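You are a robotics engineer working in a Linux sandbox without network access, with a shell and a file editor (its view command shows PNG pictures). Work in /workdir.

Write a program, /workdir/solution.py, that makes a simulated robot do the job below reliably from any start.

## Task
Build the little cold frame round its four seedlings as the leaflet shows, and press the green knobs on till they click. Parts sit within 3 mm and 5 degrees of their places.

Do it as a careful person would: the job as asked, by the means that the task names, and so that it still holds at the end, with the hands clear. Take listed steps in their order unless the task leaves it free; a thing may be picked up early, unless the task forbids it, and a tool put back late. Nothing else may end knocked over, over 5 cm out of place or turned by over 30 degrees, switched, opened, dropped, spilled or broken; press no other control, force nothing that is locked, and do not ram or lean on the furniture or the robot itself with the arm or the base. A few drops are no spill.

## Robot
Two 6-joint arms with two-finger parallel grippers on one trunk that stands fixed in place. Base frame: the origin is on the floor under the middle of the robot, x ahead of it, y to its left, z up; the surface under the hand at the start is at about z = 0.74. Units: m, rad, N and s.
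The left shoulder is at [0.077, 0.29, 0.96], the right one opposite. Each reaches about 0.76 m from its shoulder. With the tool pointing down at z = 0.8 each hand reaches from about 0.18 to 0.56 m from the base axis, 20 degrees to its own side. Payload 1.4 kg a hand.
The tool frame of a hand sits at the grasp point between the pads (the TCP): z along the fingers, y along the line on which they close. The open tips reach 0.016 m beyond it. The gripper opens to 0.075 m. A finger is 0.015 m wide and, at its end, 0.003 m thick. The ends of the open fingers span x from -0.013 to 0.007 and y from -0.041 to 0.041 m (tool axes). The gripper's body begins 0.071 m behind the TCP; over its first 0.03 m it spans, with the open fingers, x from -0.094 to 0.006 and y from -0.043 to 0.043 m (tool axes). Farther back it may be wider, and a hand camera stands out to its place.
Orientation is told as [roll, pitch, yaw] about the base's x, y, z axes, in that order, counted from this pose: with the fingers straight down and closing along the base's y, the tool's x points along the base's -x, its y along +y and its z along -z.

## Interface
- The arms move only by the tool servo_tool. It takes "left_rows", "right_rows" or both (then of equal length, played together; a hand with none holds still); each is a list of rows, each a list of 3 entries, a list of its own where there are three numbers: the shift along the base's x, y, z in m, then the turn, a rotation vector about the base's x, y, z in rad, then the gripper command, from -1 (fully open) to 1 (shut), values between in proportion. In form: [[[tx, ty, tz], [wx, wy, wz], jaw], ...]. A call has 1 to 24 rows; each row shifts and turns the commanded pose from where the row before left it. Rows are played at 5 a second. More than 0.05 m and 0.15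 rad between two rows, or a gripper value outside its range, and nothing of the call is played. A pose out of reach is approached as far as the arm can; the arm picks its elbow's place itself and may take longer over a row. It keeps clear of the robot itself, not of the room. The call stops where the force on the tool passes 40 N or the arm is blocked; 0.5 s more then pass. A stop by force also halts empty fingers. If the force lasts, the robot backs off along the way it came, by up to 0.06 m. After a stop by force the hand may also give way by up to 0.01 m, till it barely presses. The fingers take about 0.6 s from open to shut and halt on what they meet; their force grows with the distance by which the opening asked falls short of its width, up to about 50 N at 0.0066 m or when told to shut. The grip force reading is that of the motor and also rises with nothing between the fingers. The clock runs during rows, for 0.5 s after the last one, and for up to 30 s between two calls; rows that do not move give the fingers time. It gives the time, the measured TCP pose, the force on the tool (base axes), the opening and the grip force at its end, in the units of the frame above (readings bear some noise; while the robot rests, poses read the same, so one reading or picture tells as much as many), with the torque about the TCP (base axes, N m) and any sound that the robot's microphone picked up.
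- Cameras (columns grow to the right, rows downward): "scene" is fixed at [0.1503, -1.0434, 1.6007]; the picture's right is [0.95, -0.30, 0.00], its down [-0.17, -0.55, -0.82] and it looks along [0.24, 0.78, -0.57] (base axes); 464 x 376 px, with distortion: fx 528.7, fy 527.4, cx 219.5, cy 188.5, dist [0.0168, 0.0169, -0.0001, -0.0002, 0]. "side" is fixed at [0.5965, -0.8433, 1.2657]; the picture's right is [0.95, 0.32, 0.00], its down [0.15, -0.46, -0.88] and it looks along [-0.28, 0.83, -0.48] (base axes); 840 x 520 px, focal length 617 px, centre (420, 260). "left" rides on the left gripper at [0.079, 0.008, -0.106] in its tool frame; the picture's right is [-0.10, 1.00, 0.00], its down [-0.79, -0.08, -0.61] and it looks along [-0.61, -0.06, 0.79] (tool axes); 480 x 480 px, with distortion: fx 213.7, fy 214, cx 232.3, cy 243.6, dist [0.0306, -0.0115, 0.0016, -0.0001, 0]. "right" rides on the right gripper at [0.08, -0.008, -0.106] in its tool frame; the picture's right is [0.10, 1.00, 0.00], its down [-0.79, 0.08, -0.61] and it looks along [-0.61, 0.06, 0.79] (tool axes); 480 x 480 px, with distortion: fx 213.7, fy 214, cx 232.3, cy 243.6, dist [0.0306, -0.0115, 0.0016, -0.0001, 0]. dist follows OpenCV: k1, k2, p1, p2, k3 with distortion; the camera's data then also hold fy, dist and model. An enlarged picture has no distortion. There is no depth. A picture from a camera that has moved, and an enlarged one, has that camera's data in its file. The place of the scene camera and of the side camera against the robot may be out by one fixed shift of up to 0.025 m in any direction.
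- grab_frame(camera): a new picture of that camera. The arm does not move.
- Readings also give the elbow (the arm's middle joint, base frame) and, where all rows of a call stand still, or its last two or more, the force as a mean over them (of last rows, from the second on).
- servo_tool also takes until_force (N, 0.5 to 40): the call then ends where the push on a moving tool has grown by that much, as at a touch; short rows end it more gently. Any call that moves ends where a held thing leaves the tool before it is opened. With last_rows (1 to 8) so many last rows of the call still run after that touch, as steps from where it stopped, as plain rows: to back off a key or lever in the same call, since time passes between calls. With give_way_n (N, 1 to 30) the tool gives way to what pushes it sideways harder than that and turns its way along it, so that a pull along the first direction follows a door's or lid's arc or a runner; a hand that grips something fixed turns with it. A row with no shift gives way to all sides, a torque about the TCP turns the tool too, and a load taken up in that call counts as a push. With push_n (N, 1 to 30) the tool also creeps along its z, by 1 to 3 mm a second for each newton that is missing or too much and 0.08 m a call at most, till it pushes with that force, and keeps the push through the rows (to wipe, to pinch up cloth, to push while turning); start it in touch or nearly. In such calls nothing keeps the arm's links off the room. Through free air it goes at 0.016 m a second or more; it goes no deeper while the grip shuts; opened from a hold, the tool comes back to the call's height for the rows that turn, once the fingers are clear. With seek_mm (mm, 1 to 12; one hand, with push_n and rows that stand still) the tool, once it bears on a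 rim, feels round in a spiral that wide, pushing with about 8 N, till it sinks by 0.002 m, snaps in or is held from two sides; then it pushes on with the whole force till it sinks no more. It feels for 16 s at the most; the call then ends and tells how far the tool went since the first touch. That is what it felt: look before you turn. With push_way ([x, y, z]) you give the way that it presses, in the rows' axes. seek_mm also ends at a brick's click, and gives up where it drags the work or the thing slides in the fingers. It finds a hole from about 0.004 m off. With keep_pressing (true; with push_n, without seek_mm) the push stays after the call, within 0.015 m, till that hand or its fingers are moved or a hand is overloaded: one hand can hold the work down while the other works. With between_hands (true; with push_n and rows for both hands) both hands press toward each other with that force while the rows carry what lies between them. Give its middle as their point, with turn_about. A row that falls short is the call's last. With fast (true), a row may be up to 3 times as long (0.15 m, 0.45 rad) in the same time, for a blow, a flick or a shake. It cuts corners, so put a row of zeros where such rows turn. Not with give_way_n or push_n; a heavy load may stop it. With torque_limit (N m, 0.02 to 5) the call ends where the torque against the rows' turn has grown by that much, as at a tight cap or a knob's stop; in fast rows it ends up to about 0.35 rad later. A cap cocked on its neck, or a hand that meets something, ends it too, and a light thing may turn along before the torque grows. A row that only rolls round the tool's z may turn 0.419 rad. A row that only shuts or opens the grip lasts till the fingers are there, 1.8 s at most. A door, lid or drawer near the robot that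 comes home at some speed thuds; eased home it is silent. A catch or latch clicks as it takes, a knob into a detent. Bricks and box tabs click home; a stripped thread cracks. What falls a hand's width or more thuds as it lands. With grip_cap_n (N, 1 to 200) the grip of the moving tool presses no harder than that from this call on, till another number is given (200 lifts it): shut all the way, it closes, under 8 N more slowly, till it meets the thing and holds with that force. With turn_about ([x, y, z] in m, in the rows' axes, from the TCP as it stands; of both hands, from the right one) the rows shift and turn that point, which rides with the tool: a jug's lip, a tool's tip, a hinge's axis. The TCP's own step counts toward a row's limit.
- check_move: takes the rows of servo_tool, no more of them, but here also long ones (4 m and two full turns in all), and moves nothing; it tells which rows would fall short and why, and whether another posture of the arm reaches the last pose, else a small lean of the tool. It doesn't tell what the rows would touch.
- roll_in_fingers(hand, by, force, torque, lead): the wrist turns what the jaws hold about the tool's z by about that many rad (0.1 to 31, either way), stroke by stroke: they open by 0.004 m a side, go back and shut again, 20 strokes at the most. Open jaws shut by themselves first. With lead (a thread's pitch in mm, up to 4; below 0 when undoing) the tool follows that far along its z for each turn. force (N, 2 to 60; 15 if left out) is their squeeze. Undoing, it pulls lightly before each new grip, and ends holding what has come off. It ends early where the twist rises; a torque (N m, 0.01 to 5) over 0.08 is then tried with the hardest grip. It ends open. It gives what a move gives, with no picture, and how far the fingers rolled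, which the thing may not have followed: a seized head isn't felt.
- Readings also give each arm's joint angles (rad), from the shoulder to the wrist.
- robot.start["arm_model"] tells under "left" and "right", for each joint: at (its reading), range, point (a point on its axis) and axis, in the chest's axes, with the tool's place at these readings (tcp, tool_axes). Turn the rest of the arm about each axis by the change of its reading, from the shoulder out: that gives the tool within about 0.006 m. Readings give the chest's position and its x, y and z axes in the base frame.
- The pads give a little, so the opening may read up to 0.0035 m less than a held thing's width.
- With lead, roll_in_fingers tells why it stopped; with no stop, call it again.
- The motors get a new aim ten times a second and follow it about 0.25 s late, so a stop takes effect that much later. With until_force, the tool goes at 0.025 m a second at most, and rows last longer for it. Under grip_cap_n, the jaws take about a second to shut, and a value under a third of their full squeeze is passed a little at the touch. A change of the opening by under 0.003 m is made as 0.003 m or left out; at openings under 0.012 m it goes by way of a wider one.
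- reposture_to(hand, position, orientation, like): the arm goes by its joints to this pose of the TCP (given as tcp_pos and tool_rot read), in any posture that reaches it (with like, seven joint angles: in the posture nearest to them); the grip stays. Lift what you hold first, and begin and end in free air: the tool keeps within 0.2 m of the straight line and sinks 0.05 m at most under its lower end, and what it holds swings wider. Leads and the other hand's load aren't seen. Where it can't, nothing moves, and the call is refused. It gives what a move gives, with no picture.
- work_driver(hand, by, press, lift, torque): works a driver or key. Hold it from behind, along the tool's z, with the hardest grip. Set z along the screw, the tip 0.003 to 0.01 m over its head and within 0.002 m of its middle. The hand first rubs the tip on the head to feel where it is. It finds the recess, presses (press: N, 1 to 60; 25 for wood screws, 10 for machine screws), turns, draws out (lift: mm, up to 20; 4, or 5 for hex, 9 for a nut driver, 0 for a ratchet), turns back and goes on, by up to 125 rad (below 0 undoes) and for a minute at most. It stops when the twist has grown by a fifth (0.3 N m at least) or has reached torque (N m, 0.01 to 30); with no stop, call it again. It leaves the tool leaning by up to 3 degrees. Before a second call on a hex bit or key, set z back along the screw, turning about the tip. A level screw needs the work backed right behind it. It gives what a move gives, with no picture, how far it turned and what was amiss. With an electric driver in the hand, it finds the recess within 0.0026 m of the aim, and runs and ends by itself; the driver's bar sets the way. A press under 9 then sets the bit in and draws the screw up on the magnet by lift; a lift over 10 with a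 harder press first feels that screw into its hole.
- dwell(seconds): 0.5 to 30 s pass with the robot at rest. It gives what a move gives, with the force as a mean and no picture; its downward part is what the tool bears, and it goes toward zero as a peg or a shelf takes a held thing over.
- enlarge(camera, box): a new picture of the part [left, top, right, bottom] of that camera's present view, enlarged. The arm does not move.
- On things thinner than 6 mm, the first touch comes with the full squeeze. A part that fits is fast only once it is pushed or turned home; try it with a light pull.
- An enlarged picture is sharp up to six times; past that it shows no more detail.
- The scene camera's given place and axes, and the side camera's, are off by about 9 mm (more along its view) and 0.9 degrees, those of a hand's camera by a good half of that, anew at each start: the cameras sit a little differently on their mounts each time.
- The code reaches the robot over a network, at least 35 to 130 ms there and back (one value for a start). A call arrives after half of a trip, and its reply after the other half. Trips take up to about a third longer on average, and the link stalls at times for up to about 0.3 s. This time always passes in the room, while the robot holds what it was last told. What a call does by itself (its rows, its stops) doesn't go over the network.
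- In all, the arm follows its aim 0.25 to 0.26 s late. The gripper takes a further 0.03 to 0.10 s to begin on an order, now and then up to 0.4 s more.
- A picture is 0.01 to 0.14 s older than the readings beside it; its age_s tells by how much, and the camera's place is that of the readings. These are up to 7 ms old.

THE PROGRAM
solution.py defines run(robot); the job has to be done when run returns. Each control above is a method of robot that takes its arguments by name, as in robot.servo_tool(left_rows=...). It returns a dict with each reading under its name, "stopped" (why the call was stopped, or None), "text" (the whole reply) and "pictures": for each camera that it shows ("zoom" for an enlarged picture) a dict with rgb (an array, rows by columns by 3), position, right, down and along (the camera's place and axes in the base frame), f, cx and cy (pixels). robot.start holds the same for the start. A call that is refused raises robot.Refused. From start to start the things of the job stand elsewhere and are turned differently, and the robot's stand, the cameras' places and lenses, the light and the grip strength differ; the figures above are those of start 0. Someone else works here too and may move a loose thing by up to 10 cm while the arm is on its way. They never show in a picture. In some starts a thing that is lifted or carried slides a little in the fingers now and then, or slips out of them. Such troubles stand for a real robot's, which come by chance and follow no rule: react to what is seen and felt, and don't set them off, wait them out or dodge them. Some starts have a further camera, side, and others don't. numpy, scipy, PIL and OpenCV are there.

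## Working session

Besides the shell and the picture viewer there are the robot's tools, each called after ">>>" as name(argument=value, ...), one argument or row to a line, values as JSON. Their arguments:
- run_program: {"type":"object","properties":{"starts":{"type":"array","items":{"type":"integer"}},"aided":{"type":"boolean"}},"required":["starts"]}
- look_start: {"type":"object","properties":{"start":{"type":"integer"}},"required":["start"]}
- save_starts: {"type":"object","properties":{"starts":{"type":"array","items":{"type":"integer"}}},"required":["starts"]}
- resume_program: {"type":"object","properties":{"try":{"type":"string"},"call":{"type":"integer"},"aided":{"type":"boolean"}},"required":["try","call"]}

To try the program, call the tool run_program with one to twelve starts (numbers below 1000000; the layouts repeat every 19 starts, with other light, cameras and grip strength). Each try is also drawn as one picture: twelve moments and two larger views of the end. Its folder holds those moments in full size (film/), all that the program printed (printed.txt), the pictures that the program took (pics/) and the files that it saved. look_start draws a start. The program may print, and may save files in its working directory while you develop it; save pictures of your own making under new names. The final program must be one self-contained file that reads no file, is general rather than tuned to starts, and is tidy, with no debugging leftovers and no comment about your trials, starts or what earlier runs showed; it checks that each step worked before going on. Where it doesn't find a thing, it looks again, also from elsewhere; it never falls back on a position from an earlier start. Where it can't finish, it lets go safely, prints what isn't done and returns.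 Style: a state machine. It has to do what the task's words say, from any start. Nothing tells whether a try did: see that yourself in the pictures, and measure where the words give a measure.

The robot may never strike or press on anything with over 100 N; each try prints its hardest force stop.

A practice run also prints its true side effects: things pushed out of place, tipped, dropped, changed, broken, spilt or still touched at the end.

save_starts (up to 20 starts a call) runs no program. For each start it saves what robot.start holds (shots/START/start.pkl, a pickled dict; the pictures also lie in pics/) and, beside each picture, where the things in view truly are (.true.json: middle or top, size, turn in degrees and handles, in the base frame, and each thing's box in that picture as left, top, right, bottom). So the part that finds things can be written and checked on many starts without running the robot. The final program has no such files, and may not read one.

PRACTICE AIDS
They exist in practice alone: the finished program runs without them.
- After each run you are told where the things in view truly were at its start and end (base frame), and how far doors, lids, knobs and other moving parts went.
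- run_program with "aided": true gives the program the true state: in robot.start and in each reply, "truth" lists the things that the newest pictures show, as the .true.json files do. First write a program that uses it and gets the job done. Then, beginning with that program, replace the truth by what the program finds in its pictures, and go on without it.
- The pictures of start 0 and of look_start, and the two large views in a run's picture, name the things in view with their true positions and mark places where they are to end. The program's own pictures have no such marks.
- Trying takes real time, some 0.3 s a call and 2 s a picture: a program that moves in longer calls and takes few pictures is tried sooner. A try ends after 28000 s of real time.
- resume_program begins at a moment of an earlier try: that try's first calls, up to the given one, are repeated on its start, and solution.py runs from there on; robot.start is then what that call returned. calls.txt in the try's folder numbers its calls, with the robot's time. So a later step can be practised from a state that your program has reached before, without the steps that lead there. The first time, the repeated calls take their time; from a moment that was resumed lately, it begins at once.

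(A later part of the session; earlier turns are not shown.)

View /workdir/view/a.png

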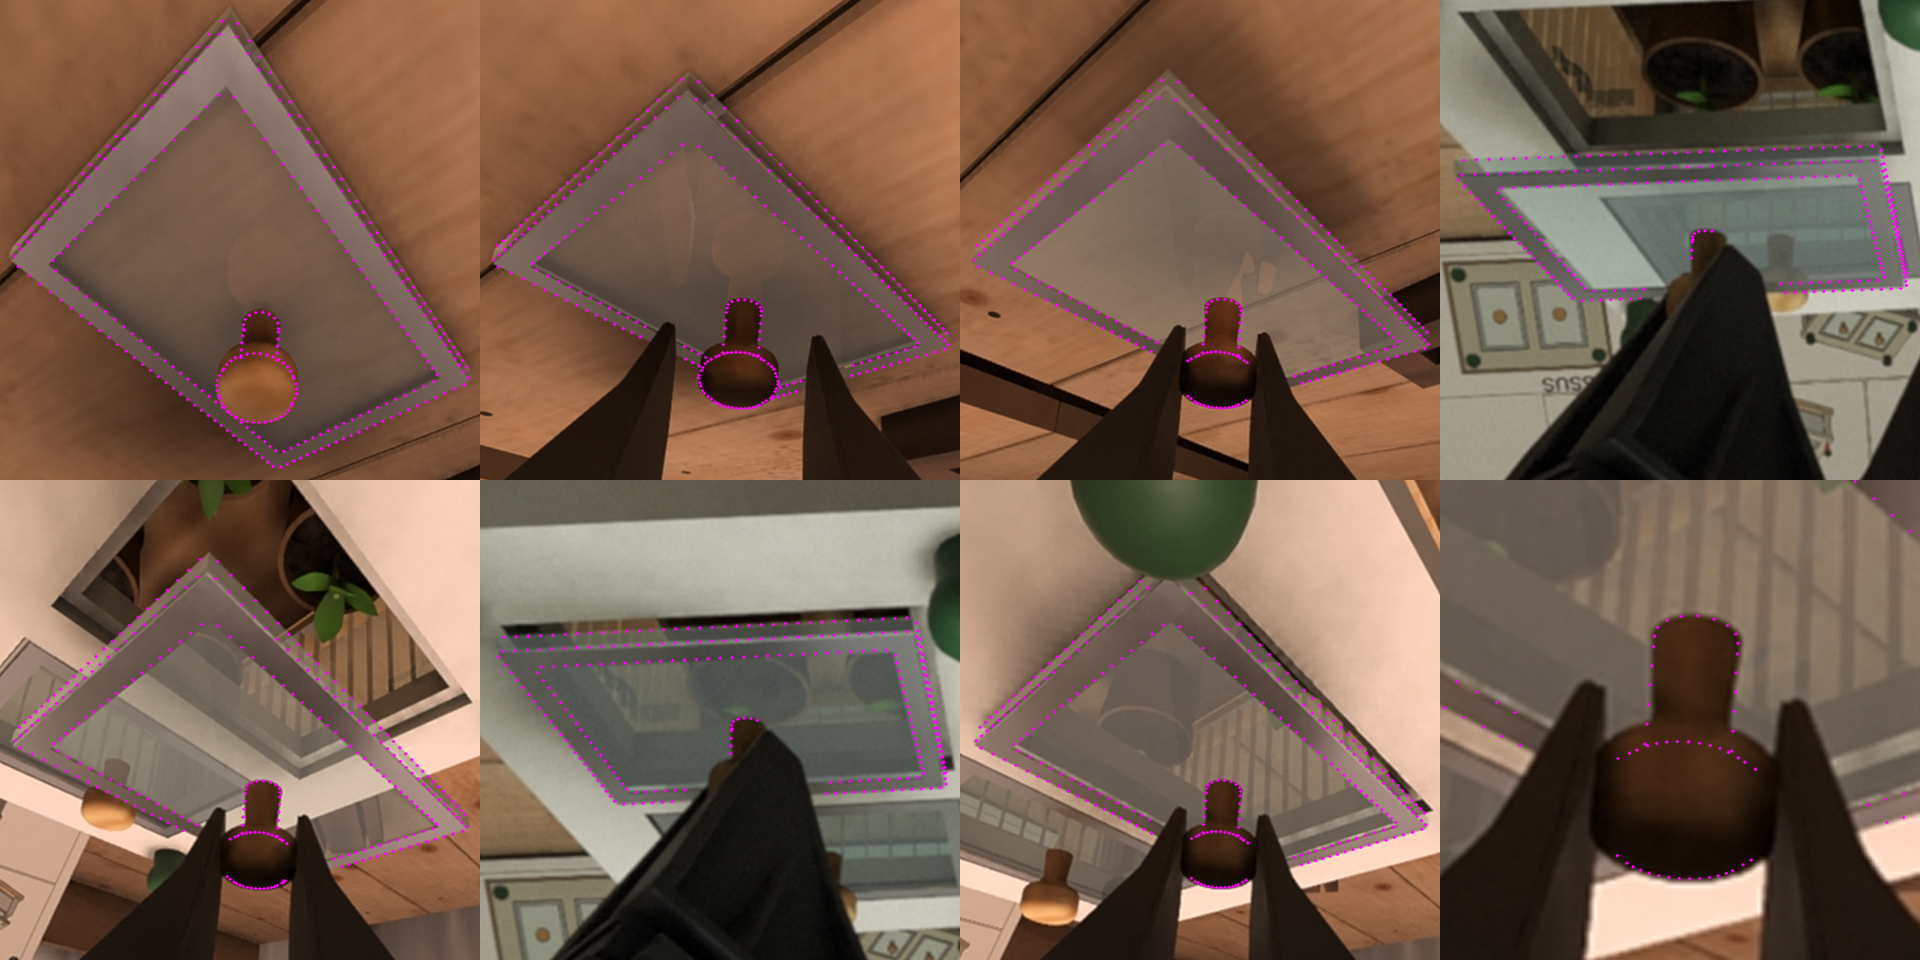

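```bash
cd /workdir; ls; ls src dev runs | head -150; wc -l src/*.py; df -h /workdir | tail -1
```

```text
dev
pics
runs
shots
solution.py
src
src_017
src_021
src_023
src_026
src_030
src_033
start0
view
dev:
__pycache__
a1.py
a2.py
a3.py
build.py
c1.py
c10.py
c11.py
c12.py
c2.py
c3.py
c4.py
c5.py
c6.py
c7.py
c8.py
c9.py
cal.pkl
cv.py
e1.py
e2.py
e3.py
ed.py
env.sh
exp_stiff.py
fv.py
h1.py
h2.py
k1.py
k2.py
k3.py
kin.py
lidm.py
m1.py
m2.py
m3.py
m4.py
m5.py
m6.py
m_base.py
m_cal.py
m_col.py
m_err.py
m_err2.py
m_fing.py
m_fr.py
m_leaf.py
m_post.py
m_pot.py
m_rest.py
m_tip.py
mont.py
p1.py
p2.py
p3.py
p4.py
p5.py
p6.py
p7.py
p8.py
p9.py
pfit.py
probe.py
probe2.py
q1.py
q2.py
q3.py
q4.py
r1.py
r2.py
s1.py
s2.py
src_ctx2
suffix.py
t1.py
t_base.py
t_plan.py
tr.sh
trk0.py
truth.py
util.py
v1.py
world.py
x_far.py
x_fine.py
x_play.py
x_rep.py
x_survey.py

runs:
003_start5
005_start2
006_start6
006_start7
007_start2
008_start0
008_start1
008_start3
009_start13
009_start15
009_start4
009_start9
010_start0
010_start2
011_start2
011_start7
012_start2
013_start2
014_start0
014_start2
014_start4
014_start7
015_start0
015_start2
015_start4
015_start7
016_start0
017_start1
017_start10
017_start11
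017_start12
017_start13
017_start14
017_start15
017_start3
017_start5
017_start6
017_start8
017_start9
018_start10
019_start10
020_start10
021_start16
021_start17
021_start18
021_start19
021_start20
021_start21
021_start22
021_start23
021_start24
021_start25
021_start26
021_start27
023_start19
024_start24
025_start24
026_start17
026_start18
    91 src/a_geometry.py
   302 src/b_shapes.py
   276 src/c_vision.py
   327 src/d_arm.py
   381 src/e_bench.py
   387 src/f_plan.py
   452 src/g_job.py
  2216 total
/dev/vda        252G   30G   52G  37% /
```

```bash
cd /workdir; cat src/g_job.py
```

```text
from f_plan import *

# ----------------------------------------------------------------------------
# The job, as a state machine: each state is a method that returns the next one.
# ----------------------------------------------------------------------------

SETBACKS = 10


class Lost(Trouble):
    """A thing is not where it should be."""

    def __init__(self, thing):
        super().__init__(f'the {thing.kind} is not where it should be')
        self.thing = thing


def is_flat(thing):
    return thing.kind not in ('pot', 'knob', 'lid')


def grip_doubt(thing, size=1.0):
    """How a held thing may lie otherwise between the pads."""
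    sway = 0.2 if is_flat(thing) else size
    return spread(2 * size, 0.25, 2 * size, sway, 2 * size, sway, about=inverse(thing.offset))


def seat_doubt(thing):
    """How a thing may stand otherwise where it has been put."""
    return spread(1, 1, 1, 1, 1, 1 * bool(thing.shape.symmetry))


def straighten(thing):
    """A flat thing lies flat between the pads: takes the rest out of its offset in the hand."""
    if is_flat(thing):
        tool = inverse(thing.offset)
        axis = np.eye(3)[abs(tool[:3, 1]).argmax()]
        axis *= axis @ tool[:3, 1] / abs(axis @ tool[:3, 1])
        thing.offset = inverse(stepped(tool, [*-axis * (axis @ tool[:3, 3]), *np.cross(tool[:3, 1], axis)]))


def foot_misses(thing, goal):
    """For the corners of the thing's foot: the way from where they would be at the goal to where they are."""
    corners = np.vstack(thing.shape.solids)
    foot = corners[corners[:, 2] < corners[:, 2].min() + 1 * MM] * ((1, 1, 1) if thing.shape.symmetry else (0, 0, 1))
    return carry(thing.pose, foot) - carry(goal, foot)


def level_miss(thing, goal):
    return norm(foot_misses(thing, goal)[:, :2]).max()


def sits_on(thing, seat):
    """Whether the thing is in its seat, turned any of the ways that look alike."""
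    off, symmetry = inverse(seat.pose) @ thing.pose, thing.shape.symmetry or 1e-6
    turned = (heading(off) + symmetry / 2) % symmetry - symmetry / 2
    return norm(off[:3, 3]) < 3 * MM and np.hypot(lean(off), turned) < 5 * DEG


def has_clicked(arm):
    return 'snap' in arm.heard or 'click' in arm.heard


class Job(Planner):
    def __init__(self, robot):
        super().__init__(robot)
        self.move, self.origin, self.goal, self.anchor = None, None, None, None
        self.troubles, self.surveys, self.surveyed, self.unpressed, self.lost = [], 0, False, [], []
        self.unchecked = [['pot'], ['pot', 'post'], ['lid']]

    def run(self):
        state = self.wake
        while state:
            try:
                state = state()
            except Trouble as trouble:
                self.troubles.append(trouble)
                state = self.recover if len(self.troubles) <= SETBACKS else self.give_up

    # Before the building.

    def wake(self):
        """Calibrates each arm by looking at the base from many postures."""
        for arm in self.arms:
            self.park(arm)
        sightings, tips, misfits, self.base = [], {}, np.zeros(0), None
        for arm in self.arms:
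            self.find_base(arm)
            for count, _ in enumerate(self.tour(arm, self.varied_postures(arm, 7 + len(self.troubles)))):
                if arm not in tips and (seen := self.sight_fingers(arm)) is not None:
                    tips[arm] = seen
                view = self.look(arm, self.base.corners(), 25)
                pose = self.sight_base(view)
                if pose is not None:
                    pose = pose @ turn('z', np.pi * (pose[:2, 0] @ self.base.pose[:2, 0] < 0))
                    sightings.append((arm, arm.read_joints(), inverse(view.pose) @ pose))
                if sightings and (count == 1 or count >= 6):
                    misfits = self.calibrate(sightings, tips)
            self.park(arm)
        if len(tips) < 2 or (misfits < 6).sum() < 0.8 * max(14, len(misfits)):
            raise Trouble('the arms are not calibrated')
        self.things.append(self.base)
        self.lay_out_seats()
        return self.survey

    def half_table(self, arm):
        return grid(np.arange(0.24, 0.8, 0.04), np.arange(-0.1, 0.6, 0.04) * -arm.side, [TABLE])

    def find_base(self, arm):
        middle = grid(np.arange(0.3, 0.6, 0.04), np.arange(-0.15, 0.3, 0.04), [TABLE])
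        for _ in self.tour(arm, self.cover(arm, middle, 3 + len(self.troubles))):
            pose = self.sight_base(self.look(arm))
            if pose is not None:
                self.base = self.base or Thing('base', upright(pose, TABLE + BOARD * MM))
                return
        raise Trouble('the base is not to be seen')

    def survey(self):
        """Finds whatever is not known yet, and the holders anew. Each survey looks from more places than the last."""
        self.surveys += 1
        views = []
        for arm in self.arms:
            arm.opening = 0.0
            views += [self.look(arm) for _ in self.tour(arm, self.cover(arm, self.half_table(arm), min(3 + self.surveys, 7)))]
            self.park(arm)
        for holder in [self.base] + self.racks():
            self.find_again(holder, views)
        for kind in GREENS:
            spots = Spots(kind, views)
            self.lost += [thing for thing in self.loose(kind) if thing not in self.lost and spots.votes(thing.mark()[None]) < Spots.LEAST]
        for kind in self.missing():
            self.spot(kind, views)
        if self.missing():
            raise Trouble(f'a {self.missing()[0]} is not to be seen')
        for rack in self.racks():
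            if len(self.riders(rack)) > 1:
                self.check_rack(rack)
        if self.table is None:
            self.outline_table()
        for thing in list(self.lost):
            if self.seek(thing, views, [other for other in self.things if other not in self.lost]):
                self.lost.remove(thing)
        if self.lost:
            raise Trouble(f'a {self.lost[0].kind} is not to be found')
        self.surveyed = True
        return self.choose

    # One part after another.

    def choose(self):
        self.move = None
        if not self.surveyed:
            return self.survey
        if any('pop' in arm.heard for arm in self.arms):
            self.unpressed = [seat for seat in self.seats['knob'] if seat.part]
        for arm in self.arms:
            arm.heard = ''
        kind = next((kind for kind in self.seats if self.free_seats(kind)), None)
        if self.unpressed:
            self.move = self.plan_press(self.unpressed[0])
        elif self.unchecked and not any(map(self.free_seats, self.unchecked[0])):
            return self.inspect
        elif kind:
            self.move = (self.plan_righting() or self.plan_freeing() or self.plan_slide(kind) or self.plan_clearing()
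                         or self.plan_move(kind))
        return self.grasp if self.move else self.finish

    def reach(self, arm, tool, rise):
        """Takes the hand to a height above the tool pose."""
        postures = arm.posture(shift(z=np.array([0, rise])) @ tool)[0]
        self.make_way(arm, postures)
        self.travel(arm, postures[1])

    def observe(self, arms, thing, freedom, holder, points, sure):
        return self.match([self.look(arm, points, 25) for arm in arms], thing, freedom, holder, sure)

    def sight(self, arms, thing, size=1.0):
        """Measures a thing that stands on the table or in its holder. Tells whether it is there."""
        return self.observe(arms, thing, size * holder_doubt(thing), thing.parent, thing.corners(), CERTAIN * (size >= 1))[0] >= FOUND

    def grasp(self):
        arm, thing, grasp, seat = self.move
        handling = HANDLING[thing.kind]
        arm.opening = handling_at(thing.kind, thing.pose).opening
        self.reach(arm, standing(thing.pose) @ grasp, handling.lift)
        eyes = [arm]
        if not self.sight(eyes, thing):
            eyes = [arm, self.other(arm)]
            self.watch(eyes[1], thing.corners(), 40 * DEG)
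            if not self.sight(eyes, thing):
                raise Lost(thing)
        for _ in range(3):
            arm.bring(standing(thing.pose) @ grasp, until_force=12)
            self.sight(eyes, thing, 0.4)
            miss = norm((standing(thing.pose) @ grasp - arm.hand.pose)[:3, 3] * (1, 1, 0.7))
            if miss < 1.8 * MM:
                break
        if miss > 6 * MM:
            raise Trouble(f'the {arm.name} hand does not get round the {thing.kind}')
        off = untwist(inverse(arm.hand.pose) @ thing.pose @ grasp)
        arm.grip(0.0, grip_cap_n=handling.squeeze)
        self.check_hold(arm, thing)
        if not isinstance(seat, Seat):
            return self.slide
        if seat in self.unpressed:
            self.anchor = arm.hand.pose
            return self.press
        self.origin, lift = Seat(thing.kind, standing(thing.offset), thing.parent), self.lift(thing)
        thing.parent, thing.offset = arm.hand, twist(off * (1, 0, 1, 1, 1, 1)) @ inverse(grasp)
        arm.held = thing
        self.unseat(thing)
        arm.glide([[0, 0, height, 0, 0, 0] for height in np.linspace(0, lift, int(lift / 0.04) + 2)[1:]])
        return self.carry

    def slide(self):
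        arm, handle, _, goal = self.move
        holder = handle.parent or handle
        start, home = holder.pose, self.home(holder)
        self.shifts[holder] += 1
        poses = stepped(start, np.linspace(0, 1, 11)[1:, None] * step_between(start, goal.pose))
        arm.glide(step_between(arm.hand.pose, poses @ inverse(start) @ arm.hand.pose))
        holder.offset = poses[-2]
        arm.grip(HANDLING[handle.kind].opening)
        arm.rise(HANDLING[handle.kind].lift)
        try:
            if holder is not self.base:
                self.check_rack(holder)
            elif not self.sight([arm], holder, 1.5):
                raise Lost(holder)
        finally:
            self.ways_home[holder] = inverse(holder.pose) @ home
        return self.choose

    def holds(self, arm, thing):
        width = HANDLING[thing.kind].width
        return max(1.5 * MM, 0.8 * width - 0.5 * MM) < arm.read('width') < width + 2 * MM

    def check_hold(self, arm, thing):
        if not self.holds(arm, thing):
            raise Lost(thing)

    def best_turn(self, seat):
        """How to turn the held part at the seat, or None if the arm can't bring it there as it is held."""
        arm, thing = self.move[:2]
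        handling = HANDLING[thing.kind]
        turns = turn('z', np.array(handling.turns) * 2 * np.pi / handling.grasps.shape[1])
        costs = rate(arm, seat.pose @ turns @ inverse(thing.offset), seat.hover, handling.width + 2 * RELEASE_GAP, self.fixtures(thing), 0.1)
        return Node(turns[costs.argmin()], seat) if np.isfinite(costs.min()) else None

    def carry(self):
        arm, thing, _, seat = self.move
        self.check_hold(arm, thing)
        straighten(thing)
        self.observe([arm], thing, grip_doubt(thing), None, thing.corners(), FOUND)
        self.goal = self.best_turn(seat)
        if not self.goal:
            raise Trouble(f'the {thing.kind} can not be brought to its place as it is held')
        self.reach(arm, self.goal.pose @ inverse(thing.offset), seat.hover)
        if seat.parent:
            self.watch(self.other(arm), self.scene_points(), 35 * DEG)
        return self.insert

    def scene_points(self):
        """Corners of a box around the seat and the part that hangs over it."""
        thing, seat = self.move.thing, self.move.seat
        corners = np.vstack(thing.shape.solids)
        half = np.maximum(abs(corners[:, :2]).max(0) + 0.012, 0.055 if thing.kind == 'knob' else 0.04)
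        return carry(self.goal.pose, block(*half, (-0.01, seat.entry + min(corners[:, 2].max(), 0.05))))

    def measure(self, size=1.0):
        """Measures the part against its seat, with the cameras of both hands. Gives its matching share."""
        arm, thing, _, seat = self.move
        if arm.held:
            self.check_hold(arm, thing)
            straighten(thing)
        freedom = grip_doubt(thing, size) if arm.held else seat_doubt(thing)
        points = np.vstack([self.scene_points(), thing.corners()])
        sure = (CERTAIN if size >= 1 else CONFIRMED) if arm.held else 0.0
        share, holder_share = self.observe(self.arms if seat.parent else [arm], thing, freedom, seat.parent, points, sure)
        if seat.parent and holder_share < FOUND:
            raise Lost(seat.parent)
        return share

    def align(self, offset, tolerance):
        """Brings the held part to an offset from its seat."""
        arm, thing, _, seat = self.move
        for attempt in range(7):
            goal = offset @ self.goal.pose
            poised = norm((thing.pose - goal)[:3, 2]) < 3 * DEG and abs((thing.pose - goal)[2, 3]) < 2 * MM
            if poised and level_miss(thing, goal) < tolerance * (1 + 0.1 * attempt):
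                return
            arm.bring(goal @ inverse(thing.offset), until_force=10)
            self.measure(0.5)

    def height(self):
        """How far the part's foot is above its seat, at the highest."""
        return foot_misses(self.move.thing, self.goal.pose)[:, 2].max()

    def lower(self):
        """Lets the part down, at first only into the mouth of its seat. Tells whether it has gone all the way."""
        arm, thing, _, seat = self.move
        self.anchor = arm.hand.pose
        for level in (max(seat.entry - 7 * MM, -3 * MM), -3 * MM):
            if self.height() > max(level, 0) + 1 * MM:
                if arm.rise(level - self.height(), until_force=8) or self.height() > max(level, 0) + 4.5 * MM:
                    break
        self.measure(0.7)
        return self.height() < HANDLING[thing.kind].home and level_miss(thing, self.goal.pose) < 4 * MM

    def insert(self):
        """Tries the seat till the part goes in, each time a little farther from where the cameras have it."""
        arm, thing, _, seat = self.move
        self.measure()
        if 'pane' in thing.kind:
            self.align(shift(z=seat.hover), 1.5 * MM)
        for attempt in range(9):
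            aside = 0.3 * MM * max(attempt - 1, 0) * np.array([np.cos(2.4 * attempt), np.sin(2.4 * attempt)])
            self.align(shift(*aside, seat.entry + 3 * MM), 1.0 * MM if seat.parent and thing.kind != 'pot' else 1.4 * MM)
            if self.lower():
                return self.press if seat in self.seats['knob'] else self.release
            arm.rise(seat.entry + 5 * MM - self.height())
            if attempt % 3 == 2 and seat.parent:
                self.watch(self.other(arm), self.scene_points(), 35 * DEG, away=0.15)
            self.measure()
        raise Trouble(f'the {thing.kind} does not go in')

    def press(self):
        """Pushes the knob down, harder and harder, till it clicks. One that has clicked before may stay silent."""
        arm, seat = self.move.arm, self.move.seat
        for force in (6, 11, 16, 20, 24, 27, 30, 33, 35, 35):
            if has_clicked(arm) or arm.bear(force, self.anchor):
                break
        for _ in range(5):
            if arm.load() > 3:
                arm.bear(1, self.anchor)
        if seat in self.unpressed:
            self.unpressed.remove(seat)
        elif not has_clicked(arm):
            raise Trouble('the knob does not click')
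        return self.release

    def release(self):
        arm, thing, _, seat = self.move
        arm.grip(HANDLING[thing.kind].width + 2 * RELEASE_GAP)
        arm.held = None
        thing.ride(seat.parent)
        arm.rise(min(seat.hover, 0.06))
        return self.choose if seat.part is thing else self.verify

    def verify(self):
        """Checks that the part stays where it was put, from further places before it is taken to be amiss."""
        arm, thing, _, seat = self.move
        final, seen = seat in self.seats[thing.kind], False
        for elevation in (None, 55, 35):
            if elevation:
                self.watch(arm, self.scene_points(), elevation * DEG, away=0.12)
            thing.offset = seat.offset @ self.goal.offset
            seen = self.measure() >= CONFIRMED
            if seen and (not final or thing.kind == 'knob' or sits_on(thing, seat)):
                break
        else:
            raise Trouble(f'the {thing.kind} is not in its place') if seen else Lost(thing)
        if not final:
            return self.choose
        if thing.kind == 'knob' and not has_clicked(arm):
            self.unpressed.append(seat)
        seat.part = thing
        if thing.kind == 'frame':
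            for upper in self.seats['knob'] + self.seats['lid']:
                upper.offset, upper.parent = inverse(seat.offset) @ upper.offset, thing
        return self.choose

    def inspect(self):
        """Looks a finished step over with both hands. A part that has come out of its place is put in anew."""
        seats = [seat for kind in self.unchecked[0] for seat in self.seats[kind]]
        points = np.vstack([seats[0].parent.corners()] + [seat.part.corners()[::8] for seat in seats])
        for elevation, away in ((45, 0.0), (65, 0.12)):
            for arm in self.arms:
                self.watch(arm, points, elevation * DEG, away)
            views = [self.look(arm, points, 25) for arm in self.arms]
            shares = [self.match(views, seat.part, seat_doubt(seat.part), seat.parent)[0] for seat in seats]
            seats = [seat for seat, share in zip(seats, shares) if share < CONFIRMED or not sits_on(seat.part, seat)]
            if not seats:
                self.unchecked.pop(0)
                return self.choose
        thing = seats[0].part
        self.unseat(thing)
        raise Lost(thing)

    # Setbacks, and the end.

    def refuge(self):
        """Where to put the held part down: as near as can be to where it came from, and not where that has failed."""
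        thing = self.move.thing
        failed = [move.seat.pose for move in self.failures if move.thing is thing]

        def effort(stop):
            return norm((stop.pose - self.origin.pose)[:3, 3]) + any(norm((stop.pose - pose)[:3, 3]) < 0.01 for pose in failed)

        return next(filter(self.best_turn, sorted([self.origin] + self.stops(thing), key=effort)[:40]), None)

    def recover(self):
        """Frees the hand, putting a held part down, and has the table surveyed anew."""
        trouble, self.surveyed = self.troubles[-1], False
        if not self.seats:
            return self.wake
        lost = [trouble.thing] if isinstance(trouble, Lost) else []
        if self.move:
            arm, thing, _, seat = self.move
            self.failures.append(self.move)
            near_seat = norm((thing.pose - seat.pose)[:2, 3]) < 0.02
            arm.grip(arm.opening)
            if arm.held and self.holds(arm, thing):
                arm.rise(np.clip(seat.pose[2, 3] + seat.hover - thing.pose[2, 3], 0, seat.hover) * near_seat)
                refuge = self.refuge()
                if refuge:
                    self.move = self.move._replace(seat=refuge)
                    return self.carry
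            elif arm.held and near_seat:
                return self.release
            lost += [thing] * bool(arm.held)
            self.let_go(arm, thing)
        self.lost = [thing for thing in self.loose(*SEATS) if thing in self.lost + lost]
        return self.choose

    def let_go(self, arm, thing):
        """Opens the hand and takes it clear. A part that it still holds is first let down till it rests."""
        handling = HANDLING[thing.kind]
        if arm.held:
            if self.holds(arm, thing):
                arm.rise(TABLE - thing.corners()[:, 2].min(), until_force=6)
            arm.held, thing.parent, thing.offset = None, self.origin.parent, self.origin.offset
        arm.grip(handling.opening)
        arm.rise(np.clip(0.96 - arm.hand.pose[2, 3], 0, handling.lift))

    def give_up(self):
        """Lets go and tells what is left to do."""
        if self.move:
            self.let_go(*self.move[:2])
        left = [f'{len(self.free_seats(kind))} x {kind}' for kind in self.seats if self.free_seats(kind)]
        left += ['a knob that may be loose'] * bool(self.unpressed)
        print(f'Stopped, since {self.troubles[-1]}. Not done: {", ".join(left) if self.seats else "all of it"}.')
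        return self.finish

    def finish(self):
        for arm in self.arms:
            self.park(arm)
        return None


def run(robot):
    Job(robot).run()
```

```bash
cd /workdir; cat src/f_plan.py
```

```text
from e_bench import *

# ----------------------------------------------------------------------------
# How each kind of part is held, where it goes, and which grasp suits a move.
# ----------------------------------------------------------------------------

class Handling:
    """How a kind of part is held and put in; given in millimetres, degrees and newtons.

    styles: (height on the part, offset along it, lean of the hand, depth toward the finger tips, cost).
    Each style is tried from a number of bearings. entry: how far above its seat the part first meets it.
    care: the share of the usual room that the hand leaves round the part and other things.
    """

    def __init__(self, kind, width, styles, bearings, lift, hover=0, entry=0, home=3.5, squeeze=200, care=1.0, floor=-100, posts=()):
        height, along, tilt, depth, costs = np.array(styles, float).T
        grasps = shift(along * MM, 0, height * MM) @ turn('y', -tilt * DEG) @ DOWN @ shift(2 * MM, 0, -depth * MM)
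        sunk = floor * MM - carry(grasps, FINGER.skin)[..., 2].min(1)
        grasps = shift(z=sunk.clip(0, None)) @ grasps
        around = [Thing(kind, shift(z=1.0))] + [Thing('post', shift(x * MM, 0, 1.0)) for x in posts]
        free = clearance([Thing('palm', shift(z=1.0) @ grasps, shape=PALM)], around) > 6 * MM
        free &= clearance([Thing('finger', shift(z=1.0) @ grasps, shape=FINGER)], around[1:]) > 3 * MM
        self.grasps = turn('z', np.arange(bearings) * 2 * np.pi / bearings) @ grasps[free, None]
        self.costs = (costs + (abs(tilt - 15) / 35) ** 2)[free, None]
        self.width, self.lift, self.hover, self.entry, self.home = np.array([width, lift, hover, entry, home]) * MM
        self.squeeze, self.care, self.opening = squeeze, care, (width + 4 + 12 * care) * MM
        self.turns = range(0, bearings, max(1, round(SHAPES[kind].symmetry / (2 * np.pi) * bearings)))


def styles(heights, offsets, tilts, depths, price=0.0):
    """Every combination; the first height, offset and depth are the best ones."""
    return [(h, a, t, d, 0.3 * (h != heights[0]) + price * abs(a) + 1.0 * (d != depths[0]))
            for h, a, t, d in itertools.product(heights, offsets, tilts, depths)]


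TILTS = (-15, 0, 10, 20, 30, 40, 50, 60)
HANDLING = {
    'base': Handling('base', 21, styles([-6], [-42, 42], TILTS, [13]), 2, lift=40, floor=-8),
    'pot': Handling('pot', 46, styles([42], [0], TILTS[1:], [2]) + [(43, -short, 64, 11, 1 + short / 3) for short in (0, 4, 7, 10)], 24,
                    lift=60, hover=80, entry=WELL_DEPTH, squeeze=10),
    'post': Handling('post', 22, styles([76, 58], [0], TILTS, [0]), 4, lift=55, hover=60, entry=TENON),
    'short pane': Handling('short pane', 4, styles([82, 64], [0, -20, 20, 35], TILTS, [0], 0.015), 2,
                           lift=35, hover=125, entry=POST_HEIGHT, posts=(-65, 65)),
    'long pane': Handling('long pane', 4, styles([82, 64], [0, -25, 25, -50, 50], TILTS, [0], 0.015), 2,
                          lift=35, hover=125, entry=POST_HEIGHT, posts=(-95, 95)),
    'frame': Handling('frame', 26, styles([5], [0, -15], TILTS, [13], 0.03), 2, lift=40, hover=40, entry=PEG_TOP - POST_HEIGHT, floor=1.5),
    'knob': Handling('knob', 22, styles([16], [0], TILTS[1:], [6]), 24, lift=70, hover=35, entry=11.5, home=5.5, floor=5),
    'lid': Handling('lid', 20, styles([25], [0], TILTS[1:], [3]), 24, lift=55, hover=40, entry=5.7, home=2.5, floor=8)}
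HANDLING['frame'].grasps = turn('z', 90 * DEG) @ HANDLING['frame'].grasps
POT_TILTS = (0, 15, 30, 45, 55, 60, 70, 83, 96, 110, 128, -20, -35, -50, -65, -83, -110)
FALLEN = {
    'pot': Handling('pot', 46, styles([42, 28], [0], POT_TILTS, [4, 10]), 24, lift=60, care=0.5),
    'post': Handling('post', 22, styles([58, 76, 30], [0], (0, 30, 58, 66, 74, 90, 115, -60, -90, -115), [9.5]), 4, lift=55, care=0.5),
    'knob': Handling('knob', 22, styles([16], [0], (0, 25, 50, 83, 110, 130, 148, -50, -83, -110), [10.5, 12.5]), 24, lift=70, care=0.5)}


def handling_at(kind, poses):
    return FALLEN[kind] if kind in FALLEN and np.min(lean(poses)) > LEANING else HANDLING[kind]


def seat_at(x, y, z, yaw=0):
    return shift(x * MM, y * MM, z * MM) @ turn('z', yaw * DEG)


# The leaflet's steps in their order, each with its seats on the base.
SEATS = {'pot': [seat_at(x, y, -WELL_DEPTH) for x, y in WELLS],
         'post': [seat_at(x, y, 0, 180 + 90 * k) for k, (x, y) in enumerate(CORNERS)],
         'short pane': [seat_at(x, 0, 0, 90) for x in (-95, 95)],
         'long pane': [seat_at(0, y, 0) for y in (-65, 65)],
         'frame': [seat_at(0, 0, POST_HEIGHT)],
         'knob': [seat_at(x, y, POST_HEIGHT + FRAME_HEIGHT) for x, y in CORNERS],
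         'lid': [seat_at(x, 0, POST_HEIGHT + LEDGE) for x in (-44.5, 44.5)]}


def rate(arm, tools, rise, opening, obstacles=None, care=1.0):
    """What it costs to bring the hand straight down to each of the tool poses; infinite where it can't be done."""
    costs, gap = np.full(tools.shape[:-2], np.inf), (3 * care - 2) * MM
    usable = (tools[..., 2, :3] @ HAND_CORNERS.T).min(-1) + tools[..., 2, 3] > TABLE + gap
    joints, slack = arm.posture(shift(z=np.array([0, rise / 2, rise + 0.005])) @ tools[usable][:, None])
    reached = slack.min(-1) > 0.03 * care
    usable[usable] = reached
    costs[usable] = 0.08 / slack[reached].min(-1).clip(0.01, None)
    if obstacles is not None and reached.any():
        parts = arm.parts(joints[reached].reshape(-1, 6), opening)
        fingers, rest = [clearance(group, obstacles).reshape(-1, 3).min(1) for group in (parts[:2], parts[2:3] + parts[4:])]
        tight = ramp(fingers, 8 * MM, 0) + 2 * ramp(rest, 25 * MM, 0) + 3 * ((fingers < 1 * MM) | (rest < 5 * MM))
        costs[usable] += np.where((fingers > gap) & (rest > 5 * care * MM), tight, np.inf)
    return costs


class Seat(Node):
    """A place for a kind of part, on the table or in a holder.

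    The part comes down from hover and first meets the holder at entry; both are heights above the seat.
    """

    def __init__(self, kind, offset, holder, cost=0.0):
        super().__init__(offset, holder)
        handling, self.part, self.cost = HANDLING[kind], None, cost
        self.hover, self.entry = (handling.hover, handling.entry) if holder else (handling.lift, 0.0)
        if holder and holder.kind == 'pane rack':
            self.entry = (SLOT_TOP - SLOT_FLOOR) * MM


Move = collections.namedtuple('Move', 'arm thing grasp seat')
RELEASE_GAP = 3 * MM
RELAY, ASTRAY, OUT_OF_REACH = 9.0, 18.0, 40.0
WALLS = ('pot', 'post', 'short pane', 'long pane', 'frame')


def either_way(*sizes):
    return [0, *sizes, *np.negative(sizes)]


# Slides in a holder's own axes: millimetres along x and y, and degrees. A pane can't drag its rack along the slot.
SLIDES = {'base': grid(either_way(14, 28, 42), either_way(14, 28, 42), either_way(9, 17, 25)),
          'pane rack': grid([0], either_way(14, 28, 42, 60, 80, 100), either_way(9, 17, 25, 34, 43, 52))}


def standing(pose):
    """The pose without the little lean that a part has in its holder."""
    return upright(pose, pose[2, 3]) if lean(pose) < LEANING else pose


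def pairing_costs(picks, places):
    """For each part and seat the cost of the best grasp for both, or of a relay between two grasps."""
    direct = (picks[..., None, :, :, :] + places).min((-1, -2, -3))
    apart = picks.min((-1, -2, -3)).clip(None, OUT_OF_REACH)[..., None] + places.min((-1, -2, -3)).clip(None, OUT_OF_REACH)
    return np.minimum(direct, apart + RELAY)


def cheapest_pairing(costs):
    """The least sum over the last two axes (parts and seats) when each part gets a seat of its own."""
    parts, seats = costs.shape[-2:]
    if parts > seats:
        return cheapest_pairing(np.swapaxes(costs, -1, -2))
    return np.min([costs[..., range(parts), order].sum(-1) for order in itertools.permutations(range(seats), parts)], axis=0)


class Planner(Bench):
    def __init__(self, robot):
        super().__init__(robot)
        self.seats, self.failures, self.shifts = {}, [], collections.Counter()
        self.ways_home = {}

    def lay_out_seats(self):
        self.seats = {kind: [Seat(kind, offset, self.base) for offset in offsets] for kind, offsets in SEATS.items()}

    def free_seats(self, kind):
        return [seat for seat in self.seats[kind] if seat.part is None]

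    def unseat(self, thing):
        for seat in self.seats[thing.kind]:
            if seat.part is thing:
                seat.part = None

    def loose(self, *kinds):
        return [thing for kind in kinds for thing in self.all(kind) if all(seat.part is not thing for seat in self.seats[kind])]

    def fallen(self):
        return [thing for thing in self.loose(*FALLEN) if thing.leans()]

    def ready(self, *kinds):
        return [thing for thing in self.loose(*kinds) if thing not in self.fallen()]

    def fixtures(self, without):
        return [thing for thing in self.things if thing is not without] + [STAND]

    def walls(self):
        return [Thing(kind, seat.pose) for kind in WALLS for seat in self.seats[kind]]

    def lift(self, thing):
        """How far the thing has to be raised to be free."""
        handling = HANDLING[thing.kind]
        return max(handling.lift, handling.hover * (thing.parent is self.base))

    def pick_costs(self, kind, poses, obstacles=None, lift=0.0):
        """Costs by arm, style and bearing, on the last three axes."""
        handling = handling_at(kind, poses)
        tools = poses[..., None, None, :, :] @ handling.grasps
        costs = [rate(arm, tools, max(lift, handling.lift), handling.opening, obstacles, handling.care) for arm in self.arms]
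        return np.stack(costs, -3) + handling.costs

    def picks(self, thing):
        """The costs of picking the thing up now. An arm and a lean of the hand that have failed with it cost more."""
        costs = self.pick_costs(thing.kind, standing(thing.pose), self.fixtures(thing), self.lift(thing))
        tilts = lean(handling_at(thing.kind, thing.pose).grasps)
        for move in self.failures:
            costs[self.arms.index(move.arm)] += 1.5 * (move.thing is thing) * (abs(tilts - lean(move.grasp)) < 5 * DEG)
        return costs

    def place_costs(self, handling, poses, hover, obstacles=None):
        """Costs by arm, style and bearing, with the part turned the best of the ways that look alike."""
        tools = poses[..., None, None, :, :] @ handling.grasps
        costs = np.stack([rate(arm, tools, hover, handling.width + 2 * RELEASE_GAP, obstacles) for arm in self.arms], -3)
        return np.min([np.roll(costs, k, -1) for k in handling.turns], axis=0)

    def seat_costs(self, handling, seats, obstacles=None):
        return self.place_costs(handling, np.array([seat.pose for seat in seats]), seats[0].hover, obstacles)

    def taken(self, seat, thing):
        others = [other for other in self.loose(*SEATS) if other is not thing]
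        return clearance([Thing(thing.kind, shift(z=np.linspace(0, seat.hover, 4)) @ seat.pose)], others, table=False).min() < 1 * MM

    def move_of(self, thing, seat, costs):
        arm, style, bearing = np.unravel_index(costs.argmin(), costs.shape)
        return Move(self.arms[arm], thing, handling_at(thing.kind, thing.pose).grasps[style, bearing], seat)

    def table_stops(self, thing, rest=STANDING):
        """Free places on the table for the thing in this way of resting. Tight ones cost more."""
        yaws = (0, 90)[:1 + bool(thing.shape.symmetry)] if rest is STANDING else range(0, 360, 45)
        x, y, yaw = grid(np.arange(0.27, 0.6, 0.03), np.arange(-0.42, 0.48, 0.03), yaws).T
        poses = shift(x, y, TABLE) @ turn('z', yaw * DEG) @ rest
        room = clearance([Thing(thing.kind, poses)], self.fixtures(thing), table=False) * self.on_table(poses) * self.on_table(shift(x, y))
        return [Seat(thing.kind, poses[k], None, 3 * ramp(room[k], 0.032, 0.015)) for k in np.argsort(-room)[:400] if room[k] > 0.015]

    def stops(self, thing):
        """Places where the thing can be stood on its way."""
        holes = [(seat.offset, self.base) for seat in self.free_seats(thing.kind)]
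        if thing.kind == 'post':
            holes += [(seat_at(0, y, BOARD), rack) for rack in self.all('post rack') for y in POST_HOLES]
            holes = [(offset @ turn('z', k * 90 * DEG), holder) for offset, holder in holes for k in range(4)]
        elif 'pane' in thing.kind:
            holes += [(seat_at(0, y, SLOT_FLOOR), rack) for rack in self.all('pane rack') for y in PANE_SLOTS]
        else:
            return self.table_stops(thing)
        stops = [Seat(thing.kind, offset, holder) for offset, holder in holes]
        return [stop for stop in stops if not self.taken(stop, thing)]

    def plan_relay(self, thing, stops, places, coming=()):
        """A move to one of the stops from which the thing gets on at these costs, also once the coming things stand in the way."""
        picks, handling = self.picks(thing), handling_at(thing.kind, thing.pose)
        if not stops or not np.isfinite(picks.min() + places.min()):
            return None
        poses, costs, hover = np.array([stop.pose for stop in stops]), np.array([stop.cost for stop in stops]), stops[0].hover

        def legs(chosen, obstacles):
            first = picks + self.place_costs(handling, poses[chosen], hover, obstacles)
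            second = self.pick_costs(thing.kind, poses[chosen], obstacles and [*obstacles, *coming], hover) + places
            return first, first.min((1, 2, 3)) + second.min((1, 2, 3)) + costs[chosen]

        guesses = np.concatenate([legs(slice(start, start + 50), None)[1] for start in range(0, len(stops), 50)])
        order = np.argsort(guesses)[:np.isfinite(guesses).sum()]
        for start in range(0, min(len(order), 80), 16):
            likely = order[start:start + 16]
            first, totals = legs(likely, self.fixtures(thing))
            if np.isfinite(totals.min()):
                return self.move_of(thing, stops[likely[totals.argmin()]], first[totals.argmin()])
        return None

    def plan_parking(self, thing):
        """A move that stands the thing where it is easy to get at when its turn comes."""
        places = self.seat_costs(HANDLING[thing.kind], self.free_seats(thing.kind) or self.seats[thing.kind]).clip(None, RELAY).mean(0)
        return self.plan_relay(thing, self.stops(thing), places, [] if thing.kind in WALLS else self.walls())

    def plan_righting(self):
        """A move that stands a fallen part up, or else lays it down so that it is nearer to being stood up."""
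        for thing in self.fallen():
            if np.isfinite(self.picks(thing).min()):
                move = self.plan_parking(thing)
                places = self.seat_costs(FALLEN[thing.kind], self.stops(thing)).min(0)
                side_up = turn('z', np.round(np.arctan2(thing.pose[2, 1], -thing.pose[2, 0]) / (np.pi / 2)) * np.pi / 2)
                for rest in RESTS[thing.kind] @ side_up:
                    if not move and LEANING < lean(rest) < max(lean(thing.pose), np.pi / 2) + 10 * DEG:
                        move, places = self.plan_relay(thing, self.table_stops(thing, rest), places), np.zeros_like(places)
                if move and self.shifts[thing] < 6:
                    self.shifts[thing] += 1
                    return move
        return None

    def plan_freeing(self):
        """A move that sets aside a neighbour of a fallen part that no hand can get at."""
        for thing in self.fallen():
            if not np.isfinite(self.picks(thing).min()):
                gaps = {other: clearance([thing], [other], table=False)[0] for other in self.all('pot') + self.ready('knob', 'lid', 'frame')}
                for other in sorted(gaps, key=gaps.get):
                    move = other is not thing and gaps[other] < 0.025 and self.shifts[other] < 2 and self.plan_parking(other)
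                    if move:
                        self.shifts[other] += 2
                        return move
        return None

    def plan_clearing(self):
        """A move that sets aside a knob or a lid that the walls would shut off."""
        for thing in self.ready('knob', 'lid'):
            obstacles = [other for other in self.fixtures(thing) if other.kind not in WALLS] + self.walls()
            if self.free_seats('post') and not self.shifts[thing] and self.pick_costs(thing.kind, thing.pose, obstacles).min() > 2.2:
                move = self.plan_parking(thing)
                if move:
                    self.shifts[thing] += 1
                    return move
        return None

    def plan_press(self, seat):
        """A move that takes hold of a knob on its peg."""
        costs = self.picks(seat.part)
        if not np.isfinite(costs.min()):
            raise Trouble('no grasp reaches the loose knob')
        return self.move_of(seat.part, seat, costs)

    def plan_move(self, kind):
        """The move that leaves the rest of the step easiest: near parts and hard seats go first, relays before all."""
        things, seats = self.ready(kind), self.free_seats(kind)
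        if not things:
            raise Trouble(f'no grasp gets the fallen {kind} up')
        staying = [other for other in self.fixtures(None) if other not in things]
        later = pairing_costs(self.pick_costs(kind, np.array([standing(thing.pose) for thing in things]), staying),
                              self.seat_costs(HANDLING[kind], seats, staying))
        options = []
        for (i, thing), (j, seat) in itertools.product(enumerate(things), enumerate(seats)):
            if not self.taken(seat, thing):
                rest = np.delete(np.delete(later, i, 0), j, 1)
                total = 0.7 * later[i, j] + (cheapest_pairing(rest) if rest.size else 0)
                options.append((total + 8 * thing.pose[0, 3] - 0.3 * later[:, j].min(), i, j))
        for _, i, j in sorted(options):
            places = self.seat_costs(HANDLING[kind], [seats[j]], self.fixtures(things[i]))[0]
            costs = self.picks(things[i]) + places
            if costs.min() < RELAY:
                return self.move_of(things[i], seats[j], costs)
            move = self.plan_relay(things[i], self.stops(things[i]), places)
            if move:
                return move
        raise Trouble(f'no grasp gets a {kind} to its place')

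    def home(self, holder):
        """Where the base or the rack would stand if it had not been slid."""
        return holder.pose @ self.ways_home.get(holder, np.eye(4))

    def stray(self, holder, poses):
        """How far the poses are from the holder's home, in place and in turn, as shares of how far it may be left."""
        steps = step_between(self.home(holder), poses)
        return np.stack([norm(steps[..., :3]) / (45 * MM), norm(steps[..., 3:]) / (27 * DEG)])

    def slides(self, holder):
        """Poses to which the holder can be slid, its own first, and what each costs."""
        x, y, yaw = SLIDES[holder.kind].T
        poses = holder.pose @ turn('z', yaw * DEG / 2) @ shift(x * MM, y * MM) @ turn('z', yaw * DEG / 2)
        steps = step_between(holder.pose, poses)
        group = self.riders(holder)
        others = [other for other in self.things if other not in group]
        room = np.min([clearance([Thing(part.kind, stepped(holder.pose, share * steps) @ inverse(holder.pose) @ part.pose)
                                  for part in group], others, table=False) for share in (1 / 3, 2 / 3, 1)], axis=0)
        stray = self.stray(holder, poses)
        costs = 2 + 1.35 * stray.sum(0) + 0.4 * (0.005 - room).clip(0, None) / MM
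        costs += np.where(self.on_table(poses) & (self.shifts[holder] < 5), 3 * bool(self.shifts[holder]), np.inf)
        costs[0] = 0
        return poses, costs + ASTRAY * (stray.max(0) > 1)

    def efforts(self, bases, racks):
        """What the posts, the panes and the frame would cost, for each pose of the base and each pose of the pane rack."""
        total = 0
        for kind in ('post', 'short pane', 'long pane', 'frame'):
            things, seats = self.ready(kind), self.free_seats(kind)
            if things and seats:
                sources = [racks @ thing.offset if thing.parent in self.all('pane rack') else thing.pose[None] for thing in things]
                picks = self.pick_costs(kind, np.stack(np.broadcast_arrays(*sources), 1))
                places = self.place_costs(HANDLING[kind], bases[:, None] @ [seat.offset for seat in seats], seats[0].hover)
                total = total + cheapest_pairing(np.array([pairing_costs(picks, place) for place in places]))
        return total

    def plan_slide(self, kind):
        """A move that slides the empty base, or the rack by a pane: to bring parts and seats into easy reach, or back home."""
        rack, = self.all('pane rack')
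        if len(self.riders(self.base)) == 1:
            holder, handles, (poses, costs), (racks, rack_costs) = self.base, [self.base], self.slides(self.base), self.slides(rack)
            costs += (self.efforts(poses, racks) + rack_costs).min(1)
        elif 'pane' in kind:
            holder, handles, (poses, costs) = rack, self.riders(rack)[1:], self.slides(rack)
            costs += self.efforts(self.base.pose[None], poses)[0]
        else:
            return None
        picks = {handle: self.picks(handle) for handle in handles}
        for pose in poses[np.argsort(costs)[:(costs < costs[0]).sum()]]:
            grips = {handle: cost + self.pick_costs(handle.kind, pose @ inverse(holder.pose) @ standing(handle.pose))
                     for handle, cost in picks.items()}
            for handle in sorted(grips, key=lambda handle: grips[handle].min()):
                if np.isfinite(grips[handle].min()):
                    return self.move_of(handle, Node(pose), grips[handle])
        return self.plan_handle(rack, *handles) if holder is rack and len(handles) == 1 else None

    def plan_handle(self, rack, pane):
        """A move that puts the last pane into the nearest slot of a rack that is astray, to slide it back by."""
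        stops = [stop for stop in self.stops(pane) if stop.parent is rack]
        nearest = min(stops, key=lambda stop: (self.home(rack) @ stop.offset)[0, 3])
        if self.stray(rack, rack.pose).max() > 1 and norm((nearest.pose - pane.pose)[:3, 3]) > 0.03:
            return self.plan_relay(pane, [nearest], np.zeros(1))
        return None
```

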